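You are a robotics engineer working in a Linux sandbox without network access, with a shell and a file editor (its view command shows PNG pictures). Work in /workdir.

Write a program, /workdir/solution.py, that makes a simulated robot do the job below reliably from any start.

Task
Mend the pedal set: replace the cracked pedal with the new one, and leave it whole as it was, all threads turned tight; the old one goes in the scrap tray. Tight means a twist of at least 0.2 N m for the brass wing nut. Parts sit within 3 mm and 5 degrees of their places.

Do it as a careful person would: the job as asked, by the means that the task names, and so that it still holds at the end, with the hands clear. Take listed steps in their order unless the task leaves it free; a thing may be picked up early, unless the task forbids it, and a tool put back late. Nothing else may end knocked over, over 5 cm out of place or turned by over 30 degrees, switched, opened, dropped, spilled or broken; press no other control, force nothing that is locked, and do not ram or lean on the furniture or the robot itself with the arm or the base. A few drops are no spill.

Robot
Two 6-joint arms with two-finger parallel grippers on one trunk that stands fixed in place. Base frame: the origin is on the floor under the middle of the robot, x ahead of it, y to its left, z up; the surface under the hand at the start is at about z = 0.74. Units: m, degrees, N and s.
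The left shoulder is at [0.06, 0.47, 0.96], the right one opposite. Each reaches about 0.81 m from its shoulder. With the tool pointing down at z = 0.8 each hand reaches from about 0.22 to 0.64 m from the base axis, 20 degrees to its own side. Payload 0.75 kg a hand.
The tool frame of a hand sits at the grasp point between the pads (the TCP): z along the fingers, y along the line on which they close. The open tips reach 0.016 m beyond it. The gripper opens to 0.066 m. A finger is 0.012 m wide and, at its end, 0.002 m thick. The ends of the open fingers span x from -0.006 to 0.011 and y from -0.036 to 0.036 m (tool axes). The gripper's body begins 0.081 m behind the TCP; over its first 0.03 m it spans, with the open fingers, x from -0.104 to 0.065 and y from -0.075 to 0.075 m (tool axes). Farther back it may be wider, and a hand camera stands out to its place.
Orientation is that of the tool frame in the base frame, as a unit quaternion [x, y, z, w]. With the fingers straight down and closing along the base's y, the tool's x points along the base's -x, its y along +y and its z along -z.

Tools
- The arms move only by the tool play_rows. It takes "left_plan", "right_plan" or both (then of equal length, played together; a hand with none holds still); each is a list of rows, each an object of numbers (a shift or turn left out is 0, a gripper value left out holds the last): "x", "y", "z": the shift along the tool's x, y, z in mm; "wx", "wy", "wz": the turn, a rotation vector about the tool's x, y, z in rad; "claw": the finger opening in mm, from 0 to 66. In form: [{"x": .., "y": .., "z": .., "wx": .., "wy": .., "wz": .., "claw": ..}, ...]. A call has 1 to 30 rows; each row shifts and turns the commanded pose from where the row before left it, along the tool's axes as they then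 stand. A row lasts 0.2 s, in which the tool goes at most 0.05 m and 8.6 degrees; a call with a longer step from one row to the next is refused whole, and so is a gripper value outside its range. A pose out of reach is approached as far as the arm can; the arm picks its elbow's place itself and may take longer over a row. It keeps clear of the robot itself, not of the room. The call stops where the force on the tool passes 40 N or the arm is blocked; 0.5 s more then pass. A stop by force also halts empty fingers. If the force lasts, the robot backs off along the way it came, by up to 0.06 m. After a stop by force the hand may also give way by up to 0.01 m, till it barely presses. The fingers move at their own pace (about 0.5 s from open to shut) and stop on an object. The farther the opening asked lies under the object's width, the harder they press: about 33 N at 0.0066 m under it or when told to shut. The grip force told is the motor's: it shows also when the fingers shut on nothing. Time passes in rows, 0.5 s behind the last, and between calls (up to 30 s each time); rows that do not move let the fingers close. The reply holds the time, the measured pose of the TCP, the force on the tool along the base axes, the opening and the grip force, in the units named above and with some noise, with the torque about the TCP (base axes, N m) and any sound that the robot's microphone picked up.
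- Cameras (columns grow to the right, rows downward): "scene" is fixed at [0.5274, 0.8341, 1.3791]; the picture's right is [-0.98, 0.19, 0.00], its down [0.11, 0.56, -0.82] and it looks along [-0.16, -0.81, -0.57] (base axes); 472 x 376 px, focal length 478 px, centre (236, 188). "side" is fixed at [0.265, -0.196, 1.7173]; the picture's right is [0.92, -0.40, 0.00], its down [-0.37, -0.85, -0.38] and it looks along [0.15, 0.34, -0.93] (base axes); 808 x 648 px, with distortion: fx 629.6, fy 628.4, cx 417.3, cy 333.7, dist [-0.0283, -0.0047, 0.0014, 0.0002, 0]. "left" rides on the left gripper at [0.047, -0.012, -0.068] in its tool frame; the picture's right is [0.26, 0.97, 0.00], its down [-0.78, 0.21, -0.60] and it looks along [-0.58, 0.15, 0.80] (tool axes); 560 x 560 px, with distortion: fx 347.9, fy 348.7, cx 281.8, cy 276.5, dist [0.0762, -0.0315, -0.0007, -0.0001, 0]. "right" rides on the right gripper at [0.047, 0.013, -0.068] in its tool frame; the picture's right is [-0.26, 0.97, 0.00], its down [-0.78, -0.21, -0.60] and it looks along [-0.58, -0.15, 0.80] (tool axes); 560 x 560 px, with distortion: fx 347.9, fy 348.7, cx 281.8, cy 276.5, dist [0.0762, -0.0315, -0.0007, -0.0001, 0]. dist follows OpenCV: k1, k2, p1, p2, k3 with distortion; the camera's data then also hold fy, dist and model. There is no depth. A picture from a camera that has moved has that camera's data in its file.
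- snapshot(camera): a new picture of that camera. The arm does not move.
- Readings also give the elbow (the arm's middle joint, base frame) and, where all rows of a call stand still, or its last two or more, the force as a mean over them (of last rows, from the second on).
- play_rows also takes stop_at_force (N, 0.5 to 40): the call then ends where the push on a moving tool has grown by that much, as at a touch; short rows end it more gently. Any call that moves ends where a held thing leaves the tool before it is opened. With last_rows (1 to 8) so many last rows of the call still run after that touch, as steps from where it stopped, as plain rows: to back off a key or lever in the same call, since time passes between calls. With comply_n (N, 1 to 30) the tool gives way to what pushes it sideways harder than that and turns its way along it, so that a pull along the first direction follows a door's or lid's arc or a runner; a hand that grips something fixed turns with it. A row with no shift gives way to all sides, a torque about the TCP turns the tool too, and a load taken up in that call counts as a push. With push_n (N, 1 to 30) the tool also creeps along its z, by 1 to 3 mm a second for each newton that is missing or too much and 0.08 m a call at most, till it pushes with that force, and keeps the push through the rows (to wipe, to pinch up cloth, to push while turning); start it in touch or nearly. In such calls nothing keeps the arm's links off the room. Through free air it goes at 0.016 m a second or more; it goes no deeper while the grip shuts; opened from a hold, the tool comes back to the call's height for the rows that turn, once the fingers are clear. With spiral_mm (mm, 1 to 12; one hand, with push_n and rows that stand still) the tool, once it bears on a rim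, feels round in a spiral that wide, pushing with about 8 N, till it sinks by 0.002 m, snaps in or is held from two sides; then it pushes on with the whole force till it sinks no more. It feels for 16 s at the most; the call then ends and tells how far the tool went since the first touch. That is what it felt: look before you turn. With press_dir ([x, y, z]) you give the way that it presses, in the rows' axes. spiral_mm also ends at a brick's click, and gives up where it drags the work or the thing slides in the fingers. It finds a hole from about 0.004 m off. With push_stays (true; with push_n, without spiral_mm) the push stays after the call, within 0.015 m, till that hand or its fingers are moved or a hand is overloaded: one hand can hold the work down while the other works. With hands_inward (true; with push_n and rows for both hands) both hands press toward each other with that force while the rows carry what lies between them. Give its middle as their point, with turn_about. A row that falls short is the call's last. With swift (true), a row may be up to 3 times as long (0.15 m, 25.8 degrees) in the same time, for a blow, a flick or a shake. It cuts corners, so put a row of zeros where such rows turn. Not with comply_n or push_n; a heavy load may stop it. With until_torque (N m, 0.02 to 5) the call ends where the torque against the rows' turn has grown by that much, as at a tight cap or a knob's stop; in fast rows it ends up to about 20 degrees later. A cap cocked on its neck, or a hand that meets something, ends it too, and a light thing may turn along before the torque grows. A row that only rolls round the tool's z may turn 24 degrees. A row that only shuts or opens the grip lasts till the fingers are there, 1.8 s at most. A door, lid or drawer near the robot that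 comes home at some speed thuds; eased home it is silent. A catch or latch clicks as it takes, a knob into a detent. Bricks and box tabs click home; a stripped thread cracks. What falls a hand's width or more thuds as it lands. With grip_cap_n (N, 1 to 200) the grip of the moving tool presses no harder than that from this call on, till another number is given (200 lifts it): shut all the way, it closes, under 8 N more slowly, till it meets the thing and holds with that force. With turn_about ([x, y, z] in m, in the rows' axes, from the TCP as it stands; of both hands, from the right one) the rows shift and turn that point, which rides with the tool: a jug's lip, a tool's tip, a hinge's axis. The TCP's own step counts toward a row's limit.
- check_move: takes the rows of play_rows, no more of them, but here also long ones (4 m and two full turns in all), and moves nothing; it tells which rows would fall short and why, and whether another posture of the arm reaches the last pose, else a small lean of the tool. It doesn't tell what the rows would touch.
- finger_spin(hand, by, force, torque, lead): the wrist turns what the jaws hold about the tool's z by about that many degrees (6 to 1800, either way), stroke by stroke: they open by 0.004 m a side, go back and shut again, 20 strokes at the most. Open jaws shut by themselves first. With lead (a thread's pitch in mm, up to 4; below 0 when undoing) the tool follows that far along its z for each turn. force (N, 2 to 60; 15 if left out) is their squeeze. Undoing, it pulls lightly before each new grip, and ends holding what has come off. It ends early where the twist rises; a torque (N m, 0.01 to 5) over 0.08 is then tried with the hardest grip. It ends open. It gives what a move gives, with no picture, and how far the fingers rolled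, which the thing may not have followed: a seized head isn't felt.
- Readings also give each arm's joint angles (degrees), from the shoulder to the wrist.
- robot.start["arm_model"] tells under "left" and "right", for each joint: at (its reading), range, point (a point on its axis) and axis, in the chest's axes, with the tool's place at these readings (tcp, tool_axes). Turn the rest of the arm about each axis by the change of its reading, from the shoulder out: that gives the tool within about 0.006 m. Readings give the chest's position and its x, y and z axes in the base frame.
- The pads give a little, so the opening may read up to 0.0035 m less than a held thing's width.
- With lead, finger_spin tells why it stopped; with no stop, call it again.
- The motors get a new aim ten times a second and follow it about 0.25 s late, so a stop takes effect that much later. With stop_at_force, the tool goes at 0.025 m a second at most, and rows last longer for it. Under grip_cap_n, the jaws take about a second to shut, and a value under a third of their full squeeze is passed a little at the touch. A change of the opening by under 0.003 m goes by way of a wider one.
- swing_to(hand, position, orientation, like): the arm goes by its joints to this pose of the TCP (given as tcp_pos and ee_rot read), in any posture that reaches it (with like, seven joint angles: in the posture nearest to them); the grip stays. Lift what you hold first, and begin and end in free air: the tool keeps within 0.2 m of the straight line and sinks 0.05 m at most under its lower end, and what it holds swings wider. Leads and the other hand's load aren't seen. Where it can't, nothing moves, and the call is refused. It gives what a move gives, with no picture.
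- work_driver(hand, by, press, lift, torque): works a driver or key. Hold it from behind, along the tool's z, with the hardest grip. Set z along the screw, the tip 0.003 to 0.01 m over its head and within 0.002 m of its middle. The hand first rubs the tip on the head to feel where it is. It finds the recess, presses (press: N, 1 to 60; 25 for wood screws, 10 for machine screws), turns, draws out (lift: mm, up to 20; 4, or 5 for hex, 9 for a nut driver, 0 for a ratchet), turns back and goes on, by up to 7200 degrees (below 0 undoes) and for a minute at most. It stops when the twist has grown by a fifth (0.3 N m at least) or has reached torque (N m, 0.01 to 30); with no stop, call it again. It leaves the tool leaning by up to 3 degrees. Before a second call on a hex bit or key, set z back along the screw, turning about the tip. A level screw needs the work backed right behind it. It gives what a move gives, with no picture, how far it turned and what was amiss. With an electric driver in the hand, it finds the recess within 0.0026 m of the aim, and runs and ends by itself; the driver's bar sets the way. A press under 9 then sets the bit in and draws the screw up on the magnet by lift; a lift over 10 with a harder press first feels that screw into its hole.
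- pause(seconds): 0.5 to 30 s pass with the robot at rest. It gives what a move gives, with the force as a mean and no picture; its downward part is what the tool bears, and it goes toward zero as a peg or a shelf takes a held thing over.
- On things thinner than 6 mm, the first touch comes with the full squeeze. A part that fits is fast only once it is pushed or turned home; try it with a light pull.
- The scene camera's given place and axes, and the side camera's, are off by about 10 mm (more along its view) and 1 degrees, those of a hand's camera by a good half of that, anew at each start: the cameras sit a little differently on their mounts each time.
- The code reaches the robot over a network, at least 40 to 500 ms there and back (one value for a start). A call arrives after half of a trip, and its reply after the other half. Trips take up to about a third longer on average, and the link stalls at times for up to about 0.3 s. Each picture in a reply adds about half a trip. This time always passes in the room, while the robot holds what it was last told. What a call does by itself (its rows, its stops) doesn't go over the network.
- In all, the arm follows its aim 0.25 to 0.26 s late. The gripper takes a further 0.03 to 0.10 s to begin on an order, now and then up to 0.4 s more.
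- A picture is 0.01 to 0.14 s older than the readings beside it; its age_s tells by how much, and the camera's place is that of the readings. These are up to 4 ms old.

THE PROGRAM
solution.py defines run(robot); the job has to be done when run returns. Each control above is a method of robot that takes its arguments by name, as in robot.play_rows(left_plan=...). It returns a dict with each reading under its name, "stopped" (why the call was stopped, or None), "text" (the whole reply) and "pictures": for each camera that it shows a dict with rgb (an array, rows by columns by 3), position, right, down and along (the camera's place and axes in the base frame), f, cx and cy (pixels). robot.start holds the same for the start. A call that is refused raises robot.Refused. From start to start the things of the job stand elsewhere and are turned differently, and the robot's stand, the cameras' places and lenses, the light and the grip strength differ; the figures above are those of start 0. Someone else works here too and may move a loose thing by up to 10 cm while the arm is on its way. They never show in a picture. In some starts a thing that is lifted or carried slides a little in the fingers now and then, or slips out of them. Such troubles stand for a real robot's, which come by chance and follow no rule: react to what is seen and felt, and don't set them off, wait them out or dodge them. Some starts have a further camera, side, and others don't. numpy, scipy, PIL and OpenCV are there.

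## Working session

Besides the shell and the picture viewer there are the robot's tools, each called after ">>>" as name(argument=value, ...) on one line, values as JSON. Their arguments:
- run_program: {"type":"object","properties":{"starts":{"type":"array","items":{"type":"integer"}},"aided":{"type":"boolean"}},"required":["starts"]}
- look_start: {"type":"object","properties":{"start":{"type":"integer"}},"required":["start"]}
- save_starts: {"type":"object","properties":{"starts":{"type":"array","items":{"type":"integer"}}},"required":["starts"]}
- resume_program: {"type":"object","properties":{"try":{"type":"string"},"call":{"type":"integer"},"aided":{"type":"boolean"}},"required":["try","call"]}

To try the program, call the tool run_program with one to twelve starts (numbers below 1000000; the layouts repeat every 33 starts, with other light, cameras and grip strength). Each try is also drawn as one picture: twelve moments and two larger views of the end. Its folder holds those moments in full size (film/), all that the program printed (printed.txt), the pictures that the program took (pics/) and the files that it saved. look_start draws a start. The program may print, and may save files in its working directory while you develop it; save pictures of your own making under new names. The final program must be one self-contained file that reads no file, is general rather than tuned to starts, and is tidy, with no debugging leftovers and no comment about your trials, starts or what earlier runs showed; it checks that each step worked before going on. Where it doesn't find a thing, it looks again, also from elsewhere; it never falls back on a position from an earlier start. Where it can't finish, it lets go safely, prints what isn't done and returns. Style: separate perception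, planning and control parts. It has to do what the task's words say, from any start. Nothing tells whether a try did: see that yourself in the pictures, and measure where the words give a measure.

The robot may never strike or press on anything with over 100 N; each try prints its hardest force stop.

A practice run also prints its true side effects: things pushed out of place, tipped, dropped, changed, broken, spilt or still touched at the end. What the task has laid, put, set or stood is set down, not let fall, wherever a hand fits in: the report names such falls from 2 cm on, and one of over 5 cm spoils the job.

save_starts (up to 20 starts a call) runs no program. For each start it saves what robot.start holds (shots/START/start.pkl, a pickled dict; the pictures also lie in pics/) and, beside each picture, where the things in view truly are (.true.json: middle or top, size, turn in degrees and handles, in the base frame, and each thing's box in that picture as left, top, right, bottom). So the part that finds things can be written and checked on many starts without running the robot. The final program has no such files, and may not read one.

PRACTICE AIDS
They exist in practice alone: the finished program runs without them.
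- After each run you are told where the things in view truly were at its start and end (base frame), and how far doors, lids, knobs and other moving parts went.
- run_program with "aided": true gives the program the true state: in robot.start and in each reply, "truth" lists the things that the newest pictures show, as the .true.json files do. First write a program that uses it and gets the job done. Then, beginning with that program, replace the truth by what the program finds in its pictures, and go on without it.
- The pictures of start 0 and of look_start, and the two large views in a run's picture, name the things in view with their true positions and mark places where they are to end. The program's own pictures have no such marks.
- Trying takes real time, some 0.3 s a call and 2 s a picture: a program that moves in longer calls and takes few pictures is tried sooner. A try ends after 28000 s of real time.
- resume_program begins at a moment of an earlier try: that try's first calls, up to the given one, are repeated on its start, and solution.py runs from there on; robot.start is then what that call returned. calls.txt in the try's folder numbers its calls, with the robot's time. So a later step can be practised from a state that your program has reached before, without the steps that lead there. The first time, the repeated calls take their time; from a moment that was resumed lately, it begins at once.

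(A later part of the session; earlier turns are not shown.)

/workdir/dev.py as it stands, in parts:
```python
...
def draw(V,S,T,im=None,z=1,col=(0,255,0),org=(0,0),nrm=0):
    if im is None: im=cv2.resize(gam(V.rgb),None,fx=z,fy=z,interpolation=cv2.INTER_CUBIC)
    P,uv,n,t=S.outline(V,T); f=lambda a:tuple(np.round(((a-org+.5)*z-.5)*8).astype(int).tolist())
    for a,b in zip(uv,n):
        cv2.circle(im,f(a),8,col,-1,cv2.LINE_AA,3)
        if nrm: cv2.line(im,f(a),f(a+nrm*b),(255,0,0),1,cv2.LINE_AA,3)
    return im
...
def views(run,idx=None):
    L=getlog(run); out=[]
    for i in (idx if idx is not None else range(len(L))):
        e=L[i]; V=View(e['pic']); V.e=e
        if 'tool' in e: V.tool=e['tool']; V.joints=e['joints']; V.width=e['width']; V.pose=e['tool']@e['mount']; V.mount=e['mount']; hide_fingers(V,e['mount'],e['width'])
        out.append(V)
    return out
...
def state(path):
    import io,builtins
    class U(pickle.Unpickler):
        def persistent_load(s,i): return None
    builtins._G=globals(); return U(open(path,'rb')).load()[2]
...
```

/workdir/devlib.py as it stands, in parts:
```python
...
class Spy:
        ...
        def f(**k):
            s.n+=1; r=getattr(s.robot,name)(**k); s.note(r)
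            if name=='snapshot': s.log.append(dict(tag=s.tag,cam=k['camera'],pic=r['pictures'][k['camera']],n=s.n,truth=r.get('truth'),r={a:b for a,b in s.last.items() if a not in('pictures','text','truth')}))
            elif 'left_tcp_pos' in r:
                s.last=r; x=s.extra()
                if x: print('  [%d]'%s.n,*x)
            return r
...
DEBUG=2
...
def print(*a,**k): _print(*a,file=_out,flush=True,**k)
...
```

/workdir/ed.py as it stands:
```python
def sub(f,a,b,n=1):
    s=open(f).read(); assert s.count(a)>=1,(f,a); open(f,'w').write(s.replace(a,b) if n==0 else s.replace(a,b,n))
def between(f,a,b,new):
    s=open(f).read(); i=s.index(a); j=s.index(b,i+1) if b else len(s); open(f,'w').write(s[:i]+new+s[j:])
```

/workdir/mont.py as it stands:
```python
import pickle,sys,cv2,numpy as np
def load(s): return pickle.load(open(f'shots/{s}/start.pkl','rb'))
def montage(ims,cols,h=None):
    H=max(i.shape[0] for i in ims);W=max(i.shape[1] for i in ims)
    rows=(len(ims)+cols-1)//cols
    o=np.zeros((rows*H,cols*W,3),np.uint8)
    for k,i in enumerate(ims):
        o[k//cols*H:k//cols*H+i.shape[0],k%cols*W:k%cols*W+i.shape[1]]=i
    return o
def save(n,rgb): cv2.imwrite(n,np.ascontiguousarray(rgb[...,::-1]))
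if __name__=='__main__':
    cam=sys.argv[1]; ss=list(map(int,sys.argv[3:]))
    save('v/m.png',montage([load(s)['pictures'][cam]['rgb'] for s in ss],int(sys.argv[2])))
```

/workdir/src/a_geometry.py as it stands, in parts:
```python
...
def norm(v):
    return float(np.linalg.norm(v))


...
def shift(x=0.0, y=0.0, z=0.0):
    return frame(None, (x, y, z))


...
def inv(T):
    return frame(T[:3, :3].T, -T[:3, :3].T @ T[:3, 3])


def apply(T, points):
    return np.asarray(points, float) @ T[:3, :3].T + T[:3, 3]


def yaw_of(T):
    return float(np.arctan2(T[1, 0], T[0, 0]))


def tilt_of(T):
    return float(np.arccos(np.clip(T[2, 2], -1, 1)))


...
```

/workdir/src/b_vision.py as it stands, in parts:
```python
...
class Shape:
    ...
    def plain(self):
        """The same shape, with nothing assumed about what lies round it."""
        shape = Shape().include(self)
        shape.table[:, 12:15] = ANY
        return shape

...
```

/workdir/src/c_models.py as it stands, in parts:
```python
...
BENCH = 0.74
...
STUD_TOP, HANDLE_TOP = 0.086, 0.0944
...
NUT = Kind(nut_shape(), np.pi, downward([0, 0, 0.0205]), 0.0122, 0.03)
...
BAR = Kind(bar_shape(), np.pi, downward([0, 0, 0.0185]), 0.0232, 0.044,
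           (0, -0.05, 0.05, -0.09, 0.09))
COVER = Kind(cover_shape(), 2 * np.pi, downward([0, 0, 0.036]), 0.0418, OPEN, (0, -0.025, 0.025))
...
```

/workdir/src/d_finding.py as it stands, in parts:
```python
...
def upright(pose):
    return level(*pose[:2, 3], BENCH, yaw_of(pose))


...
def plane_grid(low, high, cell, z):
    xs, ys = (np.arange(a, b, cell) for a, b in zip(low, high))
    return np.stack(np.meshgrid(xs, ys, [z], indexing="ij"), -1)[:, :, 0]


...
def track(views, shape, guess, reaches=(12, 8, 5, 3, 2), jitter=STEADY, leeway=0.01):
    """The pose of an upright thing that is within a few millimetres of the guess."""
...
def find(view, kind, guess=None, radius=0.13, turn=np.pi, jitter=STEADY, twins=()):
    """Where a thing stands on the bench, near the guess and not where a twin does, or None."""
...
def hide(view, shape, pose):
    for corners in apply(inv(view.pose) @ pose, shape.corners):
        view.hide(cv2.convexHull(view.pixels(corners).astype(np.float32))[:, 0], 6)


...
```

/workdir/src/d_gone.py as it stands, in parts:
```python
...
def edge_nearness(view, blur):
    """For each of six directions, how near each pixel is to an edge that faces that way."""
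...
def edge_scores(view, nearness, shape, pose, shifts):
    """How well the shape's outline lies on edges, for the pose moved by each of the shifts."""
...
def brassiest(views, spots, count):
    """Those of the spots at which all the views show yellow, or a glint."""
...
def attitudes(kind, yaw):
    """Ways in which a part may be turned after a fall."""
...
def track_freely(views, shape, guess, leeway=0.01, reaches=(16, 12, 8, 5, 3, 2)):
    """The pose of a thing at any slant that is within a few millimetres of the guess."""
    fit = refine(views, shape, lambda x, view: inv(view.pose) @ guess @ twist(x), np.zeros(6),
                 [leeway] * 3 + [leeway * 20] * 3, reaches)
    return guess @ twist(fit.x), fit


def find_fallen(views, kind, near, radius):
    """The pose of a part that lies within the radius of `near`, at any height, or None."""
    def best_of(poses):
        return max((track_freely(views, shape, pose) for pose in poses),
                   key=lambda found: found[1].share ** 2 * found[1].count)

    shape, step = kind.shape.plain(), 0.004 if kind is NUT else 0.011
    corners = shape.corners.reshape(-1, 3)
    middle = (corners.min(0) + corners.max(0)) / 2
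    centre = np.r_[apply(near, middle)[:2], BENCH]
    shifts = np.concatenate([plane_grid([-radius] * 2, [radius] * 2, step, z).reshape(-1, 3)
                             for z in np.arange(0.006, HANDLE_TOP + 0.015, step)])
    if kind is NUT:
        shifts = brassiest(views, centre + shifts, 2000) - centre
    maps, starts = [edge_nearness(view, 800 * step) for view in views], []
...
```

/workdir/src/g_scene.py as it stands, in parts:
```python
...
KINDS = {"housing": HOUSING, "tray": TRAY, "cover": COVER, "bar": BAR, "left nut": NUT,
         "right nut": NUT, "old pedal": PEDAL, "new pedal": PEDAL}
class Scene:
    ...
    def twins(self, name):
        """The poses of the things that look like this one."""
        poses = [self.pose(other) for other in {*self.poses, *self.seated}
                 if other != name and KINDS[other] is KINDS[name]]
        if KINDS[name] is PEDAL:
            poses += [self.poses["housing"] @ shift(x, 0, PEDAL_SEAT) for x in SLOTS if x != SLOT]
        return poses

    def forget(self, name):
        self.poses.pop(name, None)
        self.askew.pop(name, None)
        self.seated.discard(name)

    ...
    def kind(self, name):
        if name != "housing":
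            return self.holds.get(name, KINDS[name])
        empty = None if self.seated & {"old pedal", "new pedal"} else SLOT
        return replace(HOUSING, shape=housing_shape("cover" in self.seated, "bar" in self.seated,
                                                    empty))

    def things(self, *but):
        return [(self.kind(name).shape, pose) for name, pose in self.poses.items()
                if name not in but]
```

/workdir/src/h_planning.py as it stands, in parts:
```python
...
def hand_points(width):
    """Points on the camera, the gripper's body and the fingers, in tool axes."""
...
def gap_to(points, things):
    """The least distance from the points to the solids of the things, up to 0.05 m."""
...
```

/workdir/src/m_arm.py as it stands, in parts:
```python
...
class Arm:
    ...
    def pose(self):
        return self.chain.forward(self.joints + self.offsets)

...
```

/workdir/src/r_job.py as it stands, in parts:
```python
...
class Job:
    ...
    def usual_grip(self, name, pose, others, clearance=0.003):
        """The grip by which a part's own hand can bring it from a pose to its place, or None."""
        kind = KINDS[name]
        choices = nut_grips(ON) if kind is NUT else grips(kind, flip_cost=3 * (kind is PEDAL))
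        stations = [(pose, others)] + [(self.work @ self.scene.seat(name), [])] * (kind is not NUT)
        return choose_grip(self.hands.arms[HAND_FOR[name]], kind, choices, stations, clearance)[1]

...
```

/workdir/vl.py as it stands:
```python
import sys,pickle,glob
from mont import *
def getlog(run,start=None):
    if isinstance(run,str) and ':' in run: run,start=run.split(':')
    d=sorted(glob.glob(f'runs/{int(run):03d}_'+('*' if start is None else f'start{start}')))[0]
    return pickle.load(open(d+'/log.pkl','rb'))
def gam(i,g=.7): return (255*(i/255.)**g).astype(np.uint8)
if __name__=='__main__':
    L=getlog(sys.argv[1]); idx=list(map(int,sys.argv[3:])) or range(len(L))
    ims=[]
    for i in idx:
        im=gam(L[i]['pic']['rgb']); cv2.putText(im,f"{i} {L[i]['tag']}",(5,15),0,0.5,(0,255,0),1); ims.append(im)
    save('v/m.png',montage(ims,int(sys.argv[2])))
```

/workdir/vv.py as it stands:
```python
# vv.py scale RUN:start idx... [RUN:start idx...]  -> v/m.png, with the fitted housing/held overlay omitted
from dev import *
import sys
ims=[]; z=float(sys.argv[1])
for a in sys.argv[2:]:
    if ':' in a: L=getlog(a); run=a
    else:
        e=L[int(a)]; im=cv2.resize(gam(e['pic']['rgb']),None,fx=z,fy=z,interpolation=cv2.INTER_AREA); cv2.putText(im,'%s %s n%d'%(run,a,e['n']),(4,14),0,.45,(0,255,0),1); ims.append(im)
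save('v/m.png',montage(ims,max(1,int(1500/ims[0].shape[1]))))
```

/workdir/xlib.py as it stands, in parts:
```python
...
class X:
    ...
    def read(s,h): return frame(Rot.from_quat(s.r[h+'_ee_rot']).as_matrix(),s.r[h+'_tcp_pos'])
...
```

```bash
cd /workdir; python3 vv.py 0.66 42:150 57 58 59 60 79 80 81 104; cp v/m.png v/a.png; sed -n 200,352p src/d_finding.py
```

```text
    both = np.array([streak(-1), streak(1)])
    one_hidden, both = np.isnan(both).any(0), np.nan_to_num(both)
    score = np.where(one_hidden, 0.6 * both.sum(0), both.min(0))
    if DEBUG: print('  pins %.2f %.1f' % (score.max(), along[8 + score.argmax()] * 1e3))
    return placing @ shift(0, along[8 + score.argmax()]) if score.max() > 0.07 else None


def fit_held(view, kind, start, leeway, sliding=None):
    """The frame in tool axes of a thing between the pads, near `start`, and how well it fits."""
    def held(v):
        return twist(np.r_[v[:5], 0]) @ start @ level(0, 0, 0, v[5])

    prior = [sliding or leeway, 0.0002, 0.003, 0.1 if kind is WINGS else 0.004, 15 * leeway,
             0.2 if kind is NUT else 0.005]
    fit = refine([view], kind.shape, lambda v, view: inv(view.mount) @ held(v), np.zeros(6), prior,
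                 (10, 6, 4, 2.5, 2), jitter=(0.0002, 0.003))
    return held(fit.x), fit


def best_fit(found):
    return max(found, key=lambda item: item[1].share * min(item[1].count, 40))


def find_held(view, kind, expected):
    """The frame of a held thing in tool axes: much as expected, unless it has clearly slid."""
    def best(starts, leeway):
        return best_fit(fit_held(view, kind, twist(np.array([x, 0, z, 0, rad(pitch), 0])) @ expected
                                 @ level(0, 0, 0, rad(spin)), leeway, sliding)
                        for (x, z, pitch), spin in product(starts, spins))

    spins, sliding, slides = (0, -22, 22) if kind is NUT else (0,), None, (-0.006, 0.006)
    if kind is PEDAL and (pinned := by_pins(view, expected)) is not None:
        expected, sliding, slides = pinned, 0.0003, (0,)
    firm, fit = best([(0, 0, 0)], 0.001 if kind in (NUT, WINGS) else 0.0003)
    slid, other = best([(0, 0, 0), *product(slides, (0, 0.005), (-6, 0, 6))], 0.003)
    if max(fit.share, other.share) < 0.5 and kind in (PEDAL, BAR, COVER):
        sliding, slides = None, (-0.02, -0.01, 0, 0.01, 0.02)
        slid, other = best(product(slides, (0, 0.005), range(-32, 33, 8)), 0.003)
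    if DEBUG: print('  held firm %.2f %d' % (fit.share, fit.count), untwist(firm @ inv(expected)) * 1e3, 'slid %.2f %d' % (other.share, other.count), untwist(slid @ inv(expected)) * 1e3, 'SLID' * (other.share > fit.share + 0.15))
    found = slid if other.share > max(fit.share + 0.15, 0.6) else firm
    pinned = by_pins(view, found) if kind is PEDAL else None
    return found if pinned is None else pinned


def held_elsewhere(view, kind, expected):
    """Whether a long thing is clearly held at another place along it than was meant."""
    way = expected[:3, :3] @ kind.grip[:3, 0]
    found = {x: fit_held(view, kind, shift(*(x * way)) @ expected, 0.002)
             for x in 0.006 * np.arange(-16, 17)}
    near = best_fit(item for x, item in found.items() if abs(x) < 0.007)[1]
    far = best_fit(item for x, item in found.items() if abs(x) > 0.013)[1]
    if DEBUG: print('  along near %.2f %d far %.2f %d' % (near.share, near.count, far.share, far.count))
    return far.share > max(near.share + 0.1, 0.65) and far.count > near.count


def find_dragged(view, kind, expected):
    """The pose of a thing that stands on the bench and may have twisted in the fingers."""
    pose, fit = max((track([view], kind.shape, upright(expected) @ level(0, 0, 0, rad(turn)))
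                     for turn in range(-24, 25, 4)), key=lambda found: found[1].count)
    if DEBUG: print('  dragged %.2f %d' % (fit.share, fit.count), untwist(inv(expected) @ pose) * 1e3)
    return raised(pose, expected[2, 3] - BENCH) if fit.share > 0.6 and fit.count > 25 else expected


def find_seated_nut(view, guess):
    """The pose of a nut on its stud, whichever way its wings point, or None."""
    pose, fit = max((track([view], NUT.shape, guess @ level(0, 0, 0, yaw), (12, 7, 4, 2.5, 2))
                     for yaw in rad(np.arange(-80, 81, 20))), key=lambda found: found[1].count)
    if DEBUG: print('  seated nut %.2f %d' % (fit.share, fit.count), untwist(inv(guess) @ pose)[[0, 1, 5]] * 1e3)
    return pose if fit.share > 0.7 and fit.count >= 35 else None


def find_stud(view, foot):
    """How far a bare stud is from the frame `foot`, or None: it is less red than the cover."""
    def mean(image, mask):
        return cv2.filter2D(image * view.free, -1, mask.astype(np.float32) / mask.sum())

    log, top = np.log(view.image + 10), STUD_TOP - COVER_TOP
    paleness = log[..., 1] - log[..., 0]
    around = apply(foot, np.c_[circle(0.01, 40), np.zeros(40)])
    paleness -= np.median(sample(paleness, view.project(around)))
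    points = apply(foot, [(*p, z) for radius, z in ((0.003, 0), (0.003, top - 0.003), (0.002, top))
                          for p in circle(radius, 16)])
    outline = view.project(points) - view.project(points.mean(0))
    inside = fill_hulls(np.zeros((81, 81), np.uint8), [outline[:, ::-1] + 40])
    ring = cv2.dilate(inside, np.ones((9, 9), np.uint8)) - inside
    shifts = plane_grid((-0.008, -0.008), (0.008, 0.008), 0.0002, 0).reshape(-1, 3)
    uv = view.project(points.mean(0) + shifts)
    score = sample(mean(paleness, inside) - mean(paleness, ring), uv)
    best = score.argmax()
    in_sight = sample(mean(1, inside), uv)[best]
    if DEBUG: print('  stud %.2f %.2f' % (score[best], in_sight), shifts[best] * 1e3)
    return shifts[best] if score[best] > 0.07 and in_sight > 0.9 else None


def is_below(view, kind, pose):
    """Whether the little that shows past a held thing agrees with a red thing at that pose."""
    log = np.log(view.image + 10)
    red = (log[..., 0] - log[..., 1:].max(2) > 0.4) & (view.free > 0)
    corners = apply(inv(view.pose) @ pose, kind.shape.corners)
    corners[..., 2] = np.maximum(corners[..., 2], 0.02)
    inside = fill_hulls(np.zeros(red.shape, np.uint8), view.pixels(corners)[..., ::-1])
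    inside = inside * view.free > 0
    if DEBUG: print('  below', (red & inside).sum() / max((red | inside).sum(), 1), inside.sum())
    return (red & inside).sum() >= 0.6 * (red | inside).sum()


def hide(view, shape, pose):
    for corners in apply(inv(view.pose) @ pose, shape.corners):
        view.hide(cv2.convexHull(view.pixels(corners).astype(np.float32))[:, 0], 6)


class BenchMap:
    """Which cells of the zone are known to hold nothing but the things of the job."""

    CELL = 0.004

    def __init__(self, front=0.0):
        self.front = front
        self.corner = np.maximum(ZONE[0], [front + 0.005, -np.inf])
        self.grid = plane_grid(self.corner, ZONE[1], self.CELL, BENCH)
        self.bare = np.zeros(self.grid.shape[:2], bool)

    def footprint(self, things):
        mask = np.zeros(self.bare.shape, np.uint8)
        for shape, pose in things:
            fill_hulls(mask, (apply(pose, shape.corners)[..., :2] - self.corner) / self.CELL)
        return mask

    def note(self, view):
        self.bare |= seen_from_above(view, bench_likeness(view), self.grid) > 0.5

    def claim(self, shape, pose):
        """Take it that there is bench under a thing and closely round it."""
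        self.bare |= cv2.dilate(self.footprint([(shape, pose)]), np.ones((11, 11), np.uint8)) > 0

    def distance_from(self, things):
        return cv2.distanceTransform(1 - self.footprint(things), cv2.DIST_L2, 5) * self.CELL

    def room(self, things, edge=True):
        """How far each cell is from the things, from all else, and from the zone's edge."""
        _, labels, stats, _ = cv2.connectedComponentsWithStats((~self.bare).astype(np.uint8))
        stain = stats[:, cv2.CC_STAT_AREA] * self.CELL ** 2 < 0.0005
        free = (self.bare | stain[labels]) & (self.footprint(things) == 0)
        free = np.pad(free, 1, constant_values=not edge).astype(np.uint8)
        return cv2.distanceTransform(free, cv2.DIST_L2, 5)[1:-1, 1:-1] * self.CELL

    def clutter(self):
        """All that is not known to be bare bench, as one thing made of blocks."""
        shape, cells = Shape(), self.grid[1::3, 1::3][self.room([], edge=False)[1::3, 1::3] == 0]
        shape.solids = cells[:, None] + [[-0.006, -0.006, 0], [0.006, 0.006, 0.045]]
        return [(shape, np.eye(4))] if len(cells) else []
```

View /workdir/v/a.png

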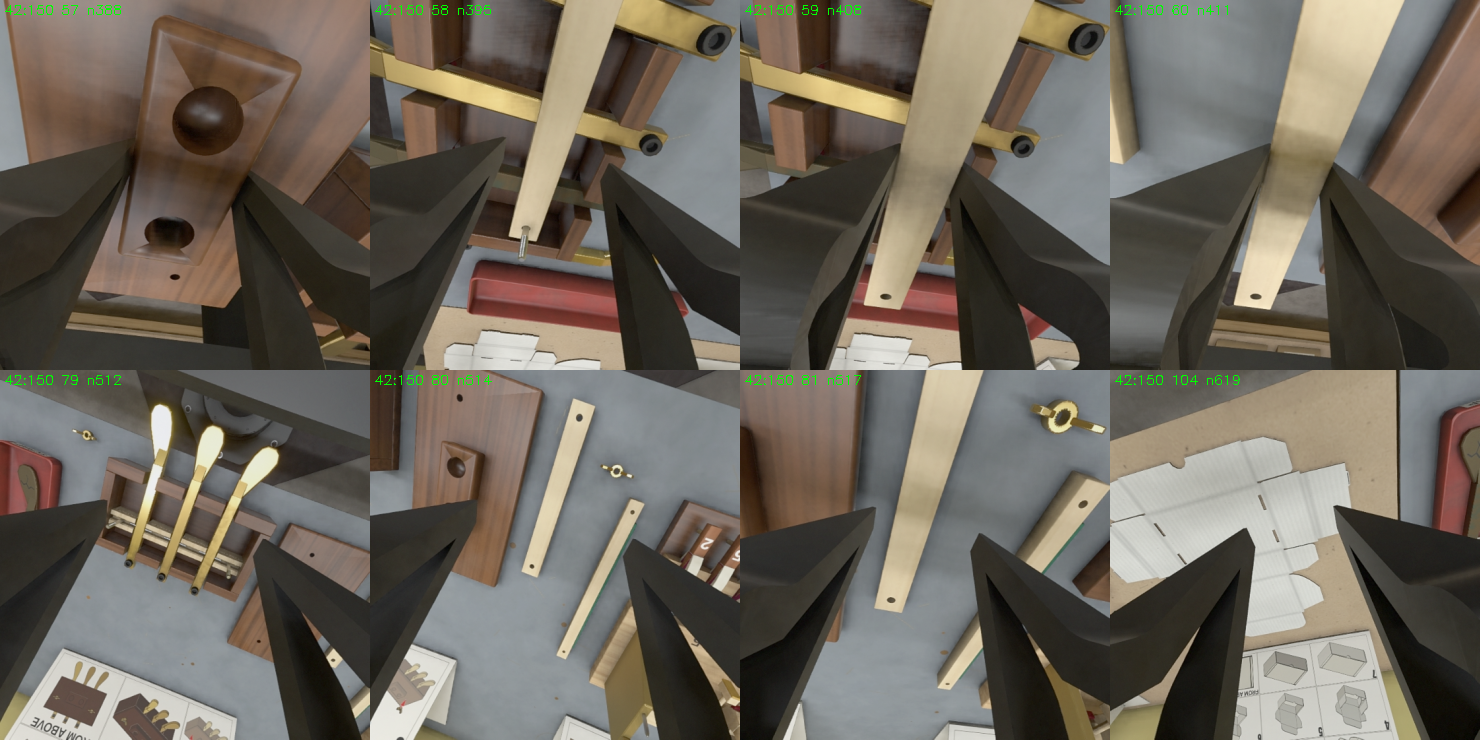

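```bash
cd /workdir; cat > t54.py <<'E'
from dev import *
J=state('runs/042_start150/state_9.pkl'); S=J.scene
for n,p in S.poses.items(): print(n,p[:3,3],np.degrees(yaw_of(p)).round(1))
for v in views('42:150',[60,79,80,81,83,101]):
    v.front=S.bench.front
    s=find(v,COVER,S.poses['cover'],.13); b=find(v,BAR,S.poses['bar'],.05)
    print(v.e['n'],s and (s.pose[:2,3],np.degrees(yaw_of(s.pose)).round(1),s.whole), b and b.pose[:2,3])
    if v.e['n']==514: C,B=s.pose,b.pose
print(BAR.opening,BAR.width,COVER.shape.solids[0], BAR.shape.solids)
g=J.usual_grip('bar',B,S.things('bar'))
print(gap_to(apply(B@g,hand_points(BAR.opening)),[(COVER.shape,S.poses['cover'])]),gap_to(apply(B@g,hand_points(BAR.opening)),[(COVER.shape,C)]))
print(apply(B@g,hand_points(BAR.opening))[36:][[0,1,9,10,18,19,27,28]])
E
python3 t54.py; sed -n 150,221p src/c_models.py
```

```text
housing [0.358 0.018 0.74 ] -90.6
tray [ 0.482 -0.25   0.74 ] 0.2
left nut [0.327 0.412 0.74 ] -90.0
right nut [ 0.279 -0.172  0.74 ] 90.0
cover [0.407 0.244 0.74 ] 180.0
bar [0.383 0.356 0.74 ] 180.0
old pedal [ 0.511 -0.246  0.744] -89.9
411 None None
512 (array([0.41 , 0.245]), np.float64(-179.9), np.float64(0.36701023674675487)) None
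514 (array([0.406, 0.243]), np.float64(179.9), np.float64(0.7822292594911072)) [0.385 0.354]
517 None [0.385 0.354]
527 (array([0.46 , 0.264]), np.float64(178.7), np.float64(0.8148122209577169)) [0.385 0.354]
610 (array([0.46 , 0.261]), np.float64(178.4), np.float64(0.7794928589557232)) [0.385 0.354]
0.044 0.0232 [[-0.125 -0.068  0.   ]
 [ 0.125  0.068  0.016]] [array([[-0.106, -0.012,  0.   ],
       [ 0.106,  0.012,  0.012]])]
0.012034635415389731 0.012898152199960839
[[0.39  0.331 0.742]
 [0.392 0.326 0.753]
 [0.377 0.331 0.742]
 [0.375 0.326 0.753]
 [0.39  0.377 0.742]
 [0.393 0.382 0.753]
 [0.377 0.377 0.742]
 [0.375 0.382 0.753]]
    shape.prism([(-HALF_LENGTH, -HALF_WIDTH), (HALF_LENGTH, -HALF_WIDTH),
                 (HALF_LENGTH, HALF_WIDTH), (-HALF_LENGTH, HALF_WIDTH)], 0.0003, RIM_TOP, "sb",
                VARNISH, bevel=0.001, contrast=BLUER, step=0.006)
    for x in set(SLOTS) - {empty_slot}:
        shape.box([x - 0.008, -0.082, PEDAL_SEAT], [x + 0.008, 0.0933, 0.0425], "")
        shape.include(pad_solids(np.sign(x)), shift(x, 0, PEDAL_SEAT))
    for x in (-STUD_X, STUD_X):
        shape.box([x - 0.0025, PIVOT_Y - 0.0025, BAR_SEAT],
                  [x + 0.0025, PIVOT_Y + 0.0025, STUD_TOP], "")
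    if cover:
        shape.box([-HALF_LENGTH, -HALF_WIDTH, 0], [HALF_LENGTH, HALF_WIDTH, RIM_TOP], "")
        lid = cover_shape(BLUER)
        lid.keep((lid.points[:, 2] > 0.001) & (abs(abs(lid.points[:, 0]) - STUD_X)
                                               + abs(lid.points[:, 1] - PIVOT_Y) > 0.008))
        return shape.include(lid, shift(z=RIM_TOP))
    return shape.include(open_top_shape()).include(bar_shape() if bar else Shape(),
                                                   shift(0, PIVOT_Y, BAR_SEAT))


def foot_shape():
    """As much of the housing as can touch a part that lies flat on the bench."""
    shape = Shape()
    shape.box([-HALF_LENGTH, -HALF_WIDTH, 0], [HALF_LENGTH, HALF_WIDTH, PEDAL_SEAT], "")
    return shape


def open_top_shape():
    """The slotted walls and the bearing blocks, as they show with the cover off."""
    def between_slots(end, gap):
        cuts = [-end] + [x + side * gap for x in SLOTS for side in (-1, 1)] + [end]
        return zip(cuts[::2], cuts[1::2])

    shape = Shape()
    for left, right in between_slots(HALF_LENGTH, 0.0097):
        for front, back in ((-HALF_WIDTH, -0.05), (0.0525, HALF_WIDTH)):
            shape.box([left, front, 0], [right, back, RIM_TOP], "t", crease=True, bevel=0.0005)
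    for left, right in ((-HALF_LENGTH, -0.11), (0.11, HALF_LENGTH)):
        shape.box([left, -0.05, 0], [right, 0.0525, RIM_TOP], "t", crease=True, bevel=0.0005)
    x, y = abs(shape.points[:, :2]).T
    shape.keep((x < 0.111) | (x > HALF_LENGTH - 0.001) | (y > HALF_WIDTH - 0.001))
    for left, right in between_slots(0.1066, 0.0087):
        shape.box([left, 0.006, 0], [right, 0.03, 0.0435], "t", crease=True, contrast=-BRIGHTER,
                  step=0.004)
    shape.box([-HALF_LENGTH, -HALF_WIDTH, 0], [HALF_LENGTH, HALF_WIDTH, 0.012], "")
    return shape


@dataclass(eq=False)
class Kind:
    """A kind of loose thing, and how the fingers hold it."""
    shape: Shape
    period: float                   # the turn after which it is the same
    grip: np.ndarray = None         # the tool's pose in its frame
    width: float = 0.0              # the opening while it is held
    opening: float = 0.0            # the opening to come at it with
    alongs: tuple = (0.0,)          # how far from that grip it may be held for sliding it


NUT = Kind(nut_shape(), np.pi, downward([0, 0, 0.0205]), 0.0122, 0.03)
WINGS = replace(NUT, width=0.036, opening=0.054)        # a nut held across the tips of its wings
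PEDAL = Kind(pedal_shape(), 2 * np.pi, downward([0, -0.015, 0.018], -np.pi / 2), 0.0156, 0.036,
             (-0.06, 0, 0.055, 0.075, 0.095))
BAR = Kind(bar_shape(), np.pi, downward([0, 0, 0.0185]), 0.0232, 0.044,
           (0, -0.05, 0.05, -0.09, 0.09))
COVER = Kind(cover_shape(), 2 * np.pi, downward([0, 0, 0.036]), 0.0418, OPEN, (0, -0.025, 0.025))
HOUSING = Kind(housing_shape(), 2 * np.pi, shift(z=RIM_TOP) @ COVER.grip, 0.0418, OPEN)
TRAY = Kind(tray_shape(), np.pi)

# The nut's hub is an octagon, whose flats lie this far from the plane of the wings.
FLATS = rad(22.5)
```

```bash
cd /workdir; cat > t55.py <<'E'
from dev import *
import dev,time,sys
dev.DEBUG=1
C=[('042_start57',613,[86,87,88]),('038_start27',679,[61,62,63]),('036_start23',453,[54,55,56]),('037_start27',478,[7,8,9]),('037_start27',565,[33,34,35]),('037_start27',680,[50,51,52]),('037_start27',730,[62,63,64]),
('037_start27',805,[85,86,87]),('038_start27',480,[8,9,10]),('038_start27',540,[24,25,26]),('038_start27',602,[38,39,40]),('039_start41',420,[55,56,57]),('039_start41',57,[22,23,24]),('042_start57',182,[39,40,41]),('042_start59',345,[52,53,54])]
k=int(sys.argv[1]); ims=[]
for r,n,idx in C[k::2]:
    J=state('runs/%s/state_drop%d.pkl'%(r,n)); S=J.scene; arm,name,last=J.lost; S.forget(name); kind=KINDS[name]
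    V=views('%d:%s'%(int(r[:3]),r.split('start')[1]),idx)
    for v in V:
        v.front=S.bench.front
        for t in S.twins(name): hide(v,kind.shape,t)
    t=time.time(); print(r,n,name,end=''); P=find_fallen(V,kind,last,.12); print('      %.0f s'%(time.time()-t),P is not None and 'low %.3f'%apply(P,kind.shape.points)[:,2].min(),flush=True)
    if P is not None: ims.append(cv2.resize(draw(V[0],kind.shape.plain(),inv(V[0].pose)@P),None,fx=.66,fy=.66,interpolation=cv2.INTER_AREA))
save('v/m%d.png'%k,montage(ims,4))
E
python3 - <<'E'
from ed import *
sub('src/d_gone.py','''def find_fallen(views''','''def varied(poses, kind):
    """Those of the poses that do not lie in line with three earlier ones."""
    taken = []
    for pose in poses:
        offs = (np.cross((inv(other) @ pose)[:3, 3], kind.grip[:3, 0]) for other in taken)
        if sum(norm(off) < kind.width for off in offs) < 3:
            taken.append(pose)
            yield pose


def find_fallen(views''')
between('src/d_gone.py','    def best_of(poses):','    shape, step = ','''    def merit(found):
        sunk = apply(found[0], corners)[:, 2].min() < BENCH - 0.015
        return 0 if sunk else found[1].share ** 2 * found[1].count

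    def best_of(poses):
        return max((track_freely(views, shape, pose) for pose in poses), key=merit)

''')
print(open('src/d_gone.py').read()[-2300:])
E
cat ed.py
```

```text
s @ twist(fit.x), fit


def varied(poses, kind):
    """Those of the poses that do not lie in line with three earlier ones."""
    taken = []
    for pose in poses:
        offs = (np.cross((inv(other) @ pose)[:3, 3], kind.grip[:3, 0]) for other in taken)
        if sum(norm(off) < kind.width for off in offs) < 3:
            taken.append(pose)
            yield pose


def find_fallen(views, kind, near, radius):
    """The pose of a part that lies within the radius of `near`, at any height, or None."""
    def merit(found):
        sunk = apply(found[0], corners)[:, 2].min() < BENCH - 0.015
        return 0 if sunk else found[1].share ** 2 * found[1].count

    def best_of(poses):
        return max((track_freely(views, shape, pose) for pose in poses), key=merit)

    shape, step = kind.shape.plain(), 0.004 if kind is NUT else 0.011
    corners = shape.corners.reshape(-1, 3)
    middle = (corners.min(0) + corners.max(0)) / 2
    centre = np.r_[apply(near, middle)[:2], BENCH]
    shifts = np.concatenate([plane_grid([-radius] * 2, [radius] * 2, step, z).reshape(-1, 3)
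                             for z in np.arange(0.006, HANDLE_TOP + 0.015, step)])
    if kind is NUT:
        shifts = brassiest(views, centre + shifts, 2000) - centre
    maps, starts = [edge_nearness(view, 800 * step) for view in views], []
    for turn in attitudes(kind, yaw_of(near)):
        pose = shift(*centre) @ turn @ shift(*-middle)
        above = shifts[shifts[:, 2] + apply(pose, corners)[:, 2].min() > BENCH - step]
        if len(above):
            scores = sum(edge_scores(*pair, shape, pose, above) for pair in zip(views, maps))
            starts.append((scores.max(), shift(*above[scores.argmax()]) @ pose))
    starts = [pose for _, pose in sorted(starts, key=lambda start: -start[0])[:30]]
    starts += [seen.pose for view in views if (seen := find(view, kind, upright(near), radius))]
    pose, fit = best_of([near, *starts])
    if kind is not NUT:
        pose, fit = best_of(pose @ shift(*(x * kind.grip[:3, 0])) for x in 0.01 * np.arange(-5, 6))
    if DEBUG: print('  fallen', pose[:3, 3] * 1e3, '%.0f %.0f' % tuple(np.degrees([yaw_of(pose), tilt_of(pose)])), '%.2f %d' % (fit.share, fit.count), np.array(fit.shares))
    return pose if fit.share > 0.62 and fit.count > 70 else None



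def sub(f,a,b,n=1):
    s=open(f).read(); assert s.count(a)>=1,(f,a); open(f,'w').write(s.replace(a,b) if n==0 else s.replace(a,b,n))
def between(f,a,b,new):
    s=open(f).read(); i=s.index(a); j=s.index(b,i+1) if b else len(s); open(f,'w').write(s[:i]+new+s[j:])
```

```bash
cd /workdir; python3 - <<'E'
from ed import *
between('src/d_gone.py','def varied(poses, kind):',None,'''def varied(poses, kind, alike):
    """Those of the poses that lie in line with fewer than `alike` earlier ones."""
    taken = []
    for pose in poses:
        offs = (np.cross((inv(other) @ pose)[:3, 3], kind.grip[:3, 0]) for other in taken)
        if sum(norm(off) < kind.width for off in offs) < alike:
            taken.append(pose)
            yield pose


def rough_poses(views, kind, near, radius):
    """Poses within the radius of `near` that put a part's outline close to edges, best first."""
    shape, step = kind.shape.plain(), 0.004 if kind is NUT else 0.011
    corners = shape.corners.reshape(-1, 3)
    middle = (corners.min(0) + corners.max(0)) / 2
    centre = np.r_[apply(near, middle)[:2], BENCH]
    shifts = np.concatenate([plane_grid([-radius] * 2, [radius] * 2, step, z).reshape(-1, 3)
                             for z in np.arange(0.006, HANDLE_TOP + 0.015, step)])
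    if kind is NUT:
        shifts = brassiest(views, centre + shifts, 2000) - centre
    maps, found = [edge_nearness(view, 800 * step) for view in views], []
    for turn in attitudes(kind, yaw_of(near)):
        pose = shift(*centre) @ turn @ shift(*-middle)
        above = shifts[shifts[:, 2] + apply(pose, corners)[:, 2].min() > BENCH - step]
        scores = sum(edge_scores(*pair, shape, pose, above) for pair in zip(views, maps))
        aside = np.cross(above, turn[:3, :3] @ kind.grip[:3, 0])
        for _ in range(4 if len(above) else 0):
            best = scores.argmax()
            found.append((scores[best], shift(*above[best]) @ pose))
            scores[np.linalg.norm(aside - aside[best], axis=1) < 3 * step] = -np.inf
    return [pose for _, pose in sorted(found, key=lambda item: -item[0])]


def find_fallen(views, kind, near, radius):
    """The pose of a part that lies within the radius of `near`, at any height, or None."""
    def best_first(poses):
        fits = (track_freely(views, shape, pose) for pose in poses)
        return sorted(((pose, fit) for pose, fit in fits
                       if apply(pose, shape.corners)[..., 2].min() > BENCH - 0.015),
                      key=lambda found: -found[1].share ** 2 * found[1].count)

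    shape, rough = kind.shape.plain(), rough_poses(views, kind, near, radius)
    flat = [seen.pose for view in views if (seen := find(view, kind, upright(near), radius))]
    found = best_first([near, *flat, *rough[:30], *islice(varied(rough[30:], kind, 3), 45)])
    if kind is not NUT:
        found = best_first(pose @ shift(*(x * kind.grip[:3, 0])) for x in 0.01 * np.arange(-5, 6)
                           for pose in islice(varied((pose for pose, _ in found), kind, 1), 3))
    if DEBUG and found: pose, fit = found[0]; print('  fallen', pose[:3, 3] * 1e3, '%.0f %.0f' % tuple(np.degrees([yaw_of(pose), tilt_of(pose)])), '%.2f %d' % (fit.share, fit.count), np.array(fit.shares))
    return next((pose for pose, fit in found[:1] if fit.share > 0.62 and fit.count > 70), None)

''')
E
export OMP_NUM_THREADS=1; python3 t55.py 0 > a0.out 2>&1 & python3 t55.py 1 > a1.out 2>&1; wait; cat a0.out a1.out
```

```text
042_start57 613 old pedal  fallen [395.381 -84.566 794.531] -87 1 0.89 355 [0.901 0.926 0.852]
      26 s low 0.793
036_start23 453 bar  fallen [371.972  23.3   783.797] -91 4 0.94 350 [0.978 0.878 0.989]
      28 s low 0.782
037_start27 565 new pedal  fallen [ 273.935 -179.99   740.622] 111 1 0.72 246 [0.574 0.787 0.785]
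      27 s low 0.740
037_start27 730 cover  fallen [377.869 162.405 789.688] -121 24 0.94 417 [0.922 0.948 0.943]
      16 s low 0.739
038_start27 480 new pedal  fallen [379.909 -19.682 797.206] -91 1 0.74 275 [0.704 0.805 0.702]
      27 s low 0.796
038_start27 602 cover  fallen [367.166 168.371 822.944] -122 17 0.93 457 [0.938 0.966 0.873]
      17 s low 0.783
039_start41 57 new pedal  fallen [566.735 -54.406 736.109] -95 7 0.82 305 [0.783 0.843 0.845]
      25 s low 0.730
042_start59 345 cover  fallen [362.734  26.068 795.455] -90 0 0.89 452 [0.914 0.888 0.874]
      15 s low 0.795
038_start27 679 new pedal  fallen [361.287 -38.386 795.583] 90 90 0.91 256 [0.948 0.944 0.849]
      26 s low 0.774
037_start27 478 new pedal  fallen [355.733 -82.378 736.151] -92 39 0.64 227 [0.673 0.636 0.606]
      27 s low 0.727
037_start27 680 bar  fallen [379.113 244.978 762.612] -153 14 0.92 351 [0.951 0.926 0.859]
      28 s low 0.741
037_start27 805 new pedal  fallen [ 268.653 -148.778  734.514] 91 12 0.73 239 [0.653 0.711 0.802]
      26 s low 0.730
038_start27 540 bar  fallen [374.893 271.711 786.881] -138 7 0.88 385 [0.838 0.804 1.   ]
      29 s low 0.775
039_start41 420 right nut  fallen [351.562 -99.972 739.049] 113 2 0.96 242 [0.976 0.94  0.965]
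      6 s low 0.739
042_start57 182 new pedal  fallen [580.659 -41.327 734.041] -35 1 0.76 323 [0.587 0.909 0.773]
      26 s low 0.732
```

```bash
cd /workdir; python3 - <<'E'
from ed import *
sub('src/d_gone.py',"    if DEBUG and found: pose, fit = found[0];","    if DEBUG > 0.5: print([(p[:3,3], round(np.degrees(yaw_of(p))), round(f.share, 2), f.count) for p, f in [track(views, shape, p) for p in flat + [upright(found[0][0])]]])\n    if DEBUG and found: pose, fit = found[0];")
s=open('t55.py').read().replace("for r,n,idx in C[k::2]:","for r,n,idx in [C[i] for i in (3,4,7,12,13,5)][k::2]:")
open('t56.py','w').write(s)
E
export OMP_NUM_THREADS=1; python3 t56.py 0 > a0.out 2>&1 & python3 t56.py 1 > a1.out 2>&1; wait; cat a0.out a1.out; python3 -c "
from mont import *
import cv2,numpy as np
a=cv2.imread('v/m0.png');b=cv2.imread('v/m1.png');cv2.imwrite('v/m.png',np.vstack([a,b]))"
```

```text
037_start27 478 new pedal[(array([ 0.355, -0.08 ,  0.74 ]), -91, 0.65, 243), (array([ 0.355, -0.08 ,  0.74 ]), -91, 0.65, 245), (array([ 0.355, -0.08 ,  0.74 ]), -91, 0.65, 244)]
  fallen [355.733 -82.378 736.151] -92 39 0.64 227 [0.673 0.636 0.606]
      31 s low 0.727
037_start27 805 new pedal[(array([ 0.27 , -0.151,  0.74 ]), 91, 0.7, 225), (array([ 0.27 , -0.151,  0.74 ]), 91, 0.7, 227)]
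  fallen [ 268.653 -148.778  734.514] 91 12 0.73 239 [0.653 0.711 0.802]
      30 s low 0.730
042_start57 182 new pedal[(array([ 0.58 , -0.044,  0.74 ]), -35, 0.6, 256), (array([ 0.58 , -0.044,  0.74 ]), -35, 0.62, 264), (array([ 0.58 , -0.044,  0.74 ]), -35, 0.63, 266), (array([ 0.58 , -0.044,  0.74 ]), -35, 0.63, 266)]
  fallen [580.659 -41.327 734.041] -35 1 0.76 323 [0.587 0.909 0.773]
      27 s low 0.732
037_start27 565 new pedal[(array([ 0.274, -0.18 ,  0.74 ]), 111, 0.69, 235), (array([ 0.274, -0.18 ,  0.74 ]), 111, 0.69, 238), (array([ 0.274, -0.18 ,  0.74 ]), 111, 0.69, 237)]
  fallen [ 273.935 -179.99   740.622] 111 1 0.72 246 [0.574 0.787 0.785]
      31 s low 0.740
039_start41 57 new pedal[(array([ 0.568, -0.057,  0.74 ]), -95, 0.76, 279), (array([ 0.568, -0.057,  0.74 ]), -95, 0.76, 278), (array([ 0.568, -0.057,  0.74 ]), -95, 0.76, 278), (array([ 0.568, -0.057,  0.74 ]), -95, 0.78, 285)]
  fallen [566.735 -54.406 736.109] -95 7 0.82 305 [0.783 0.843 0.845]
      29 s low 0.730
037_start27 680 bar[(array([0.379, 0.243, 0.74 ]), -153, 0.57, 225)]
  fallen [379.113 244.978 762.612] -153 14 0.92 351 [0.951 0.926 0.859]
      29 s low 0.741
```

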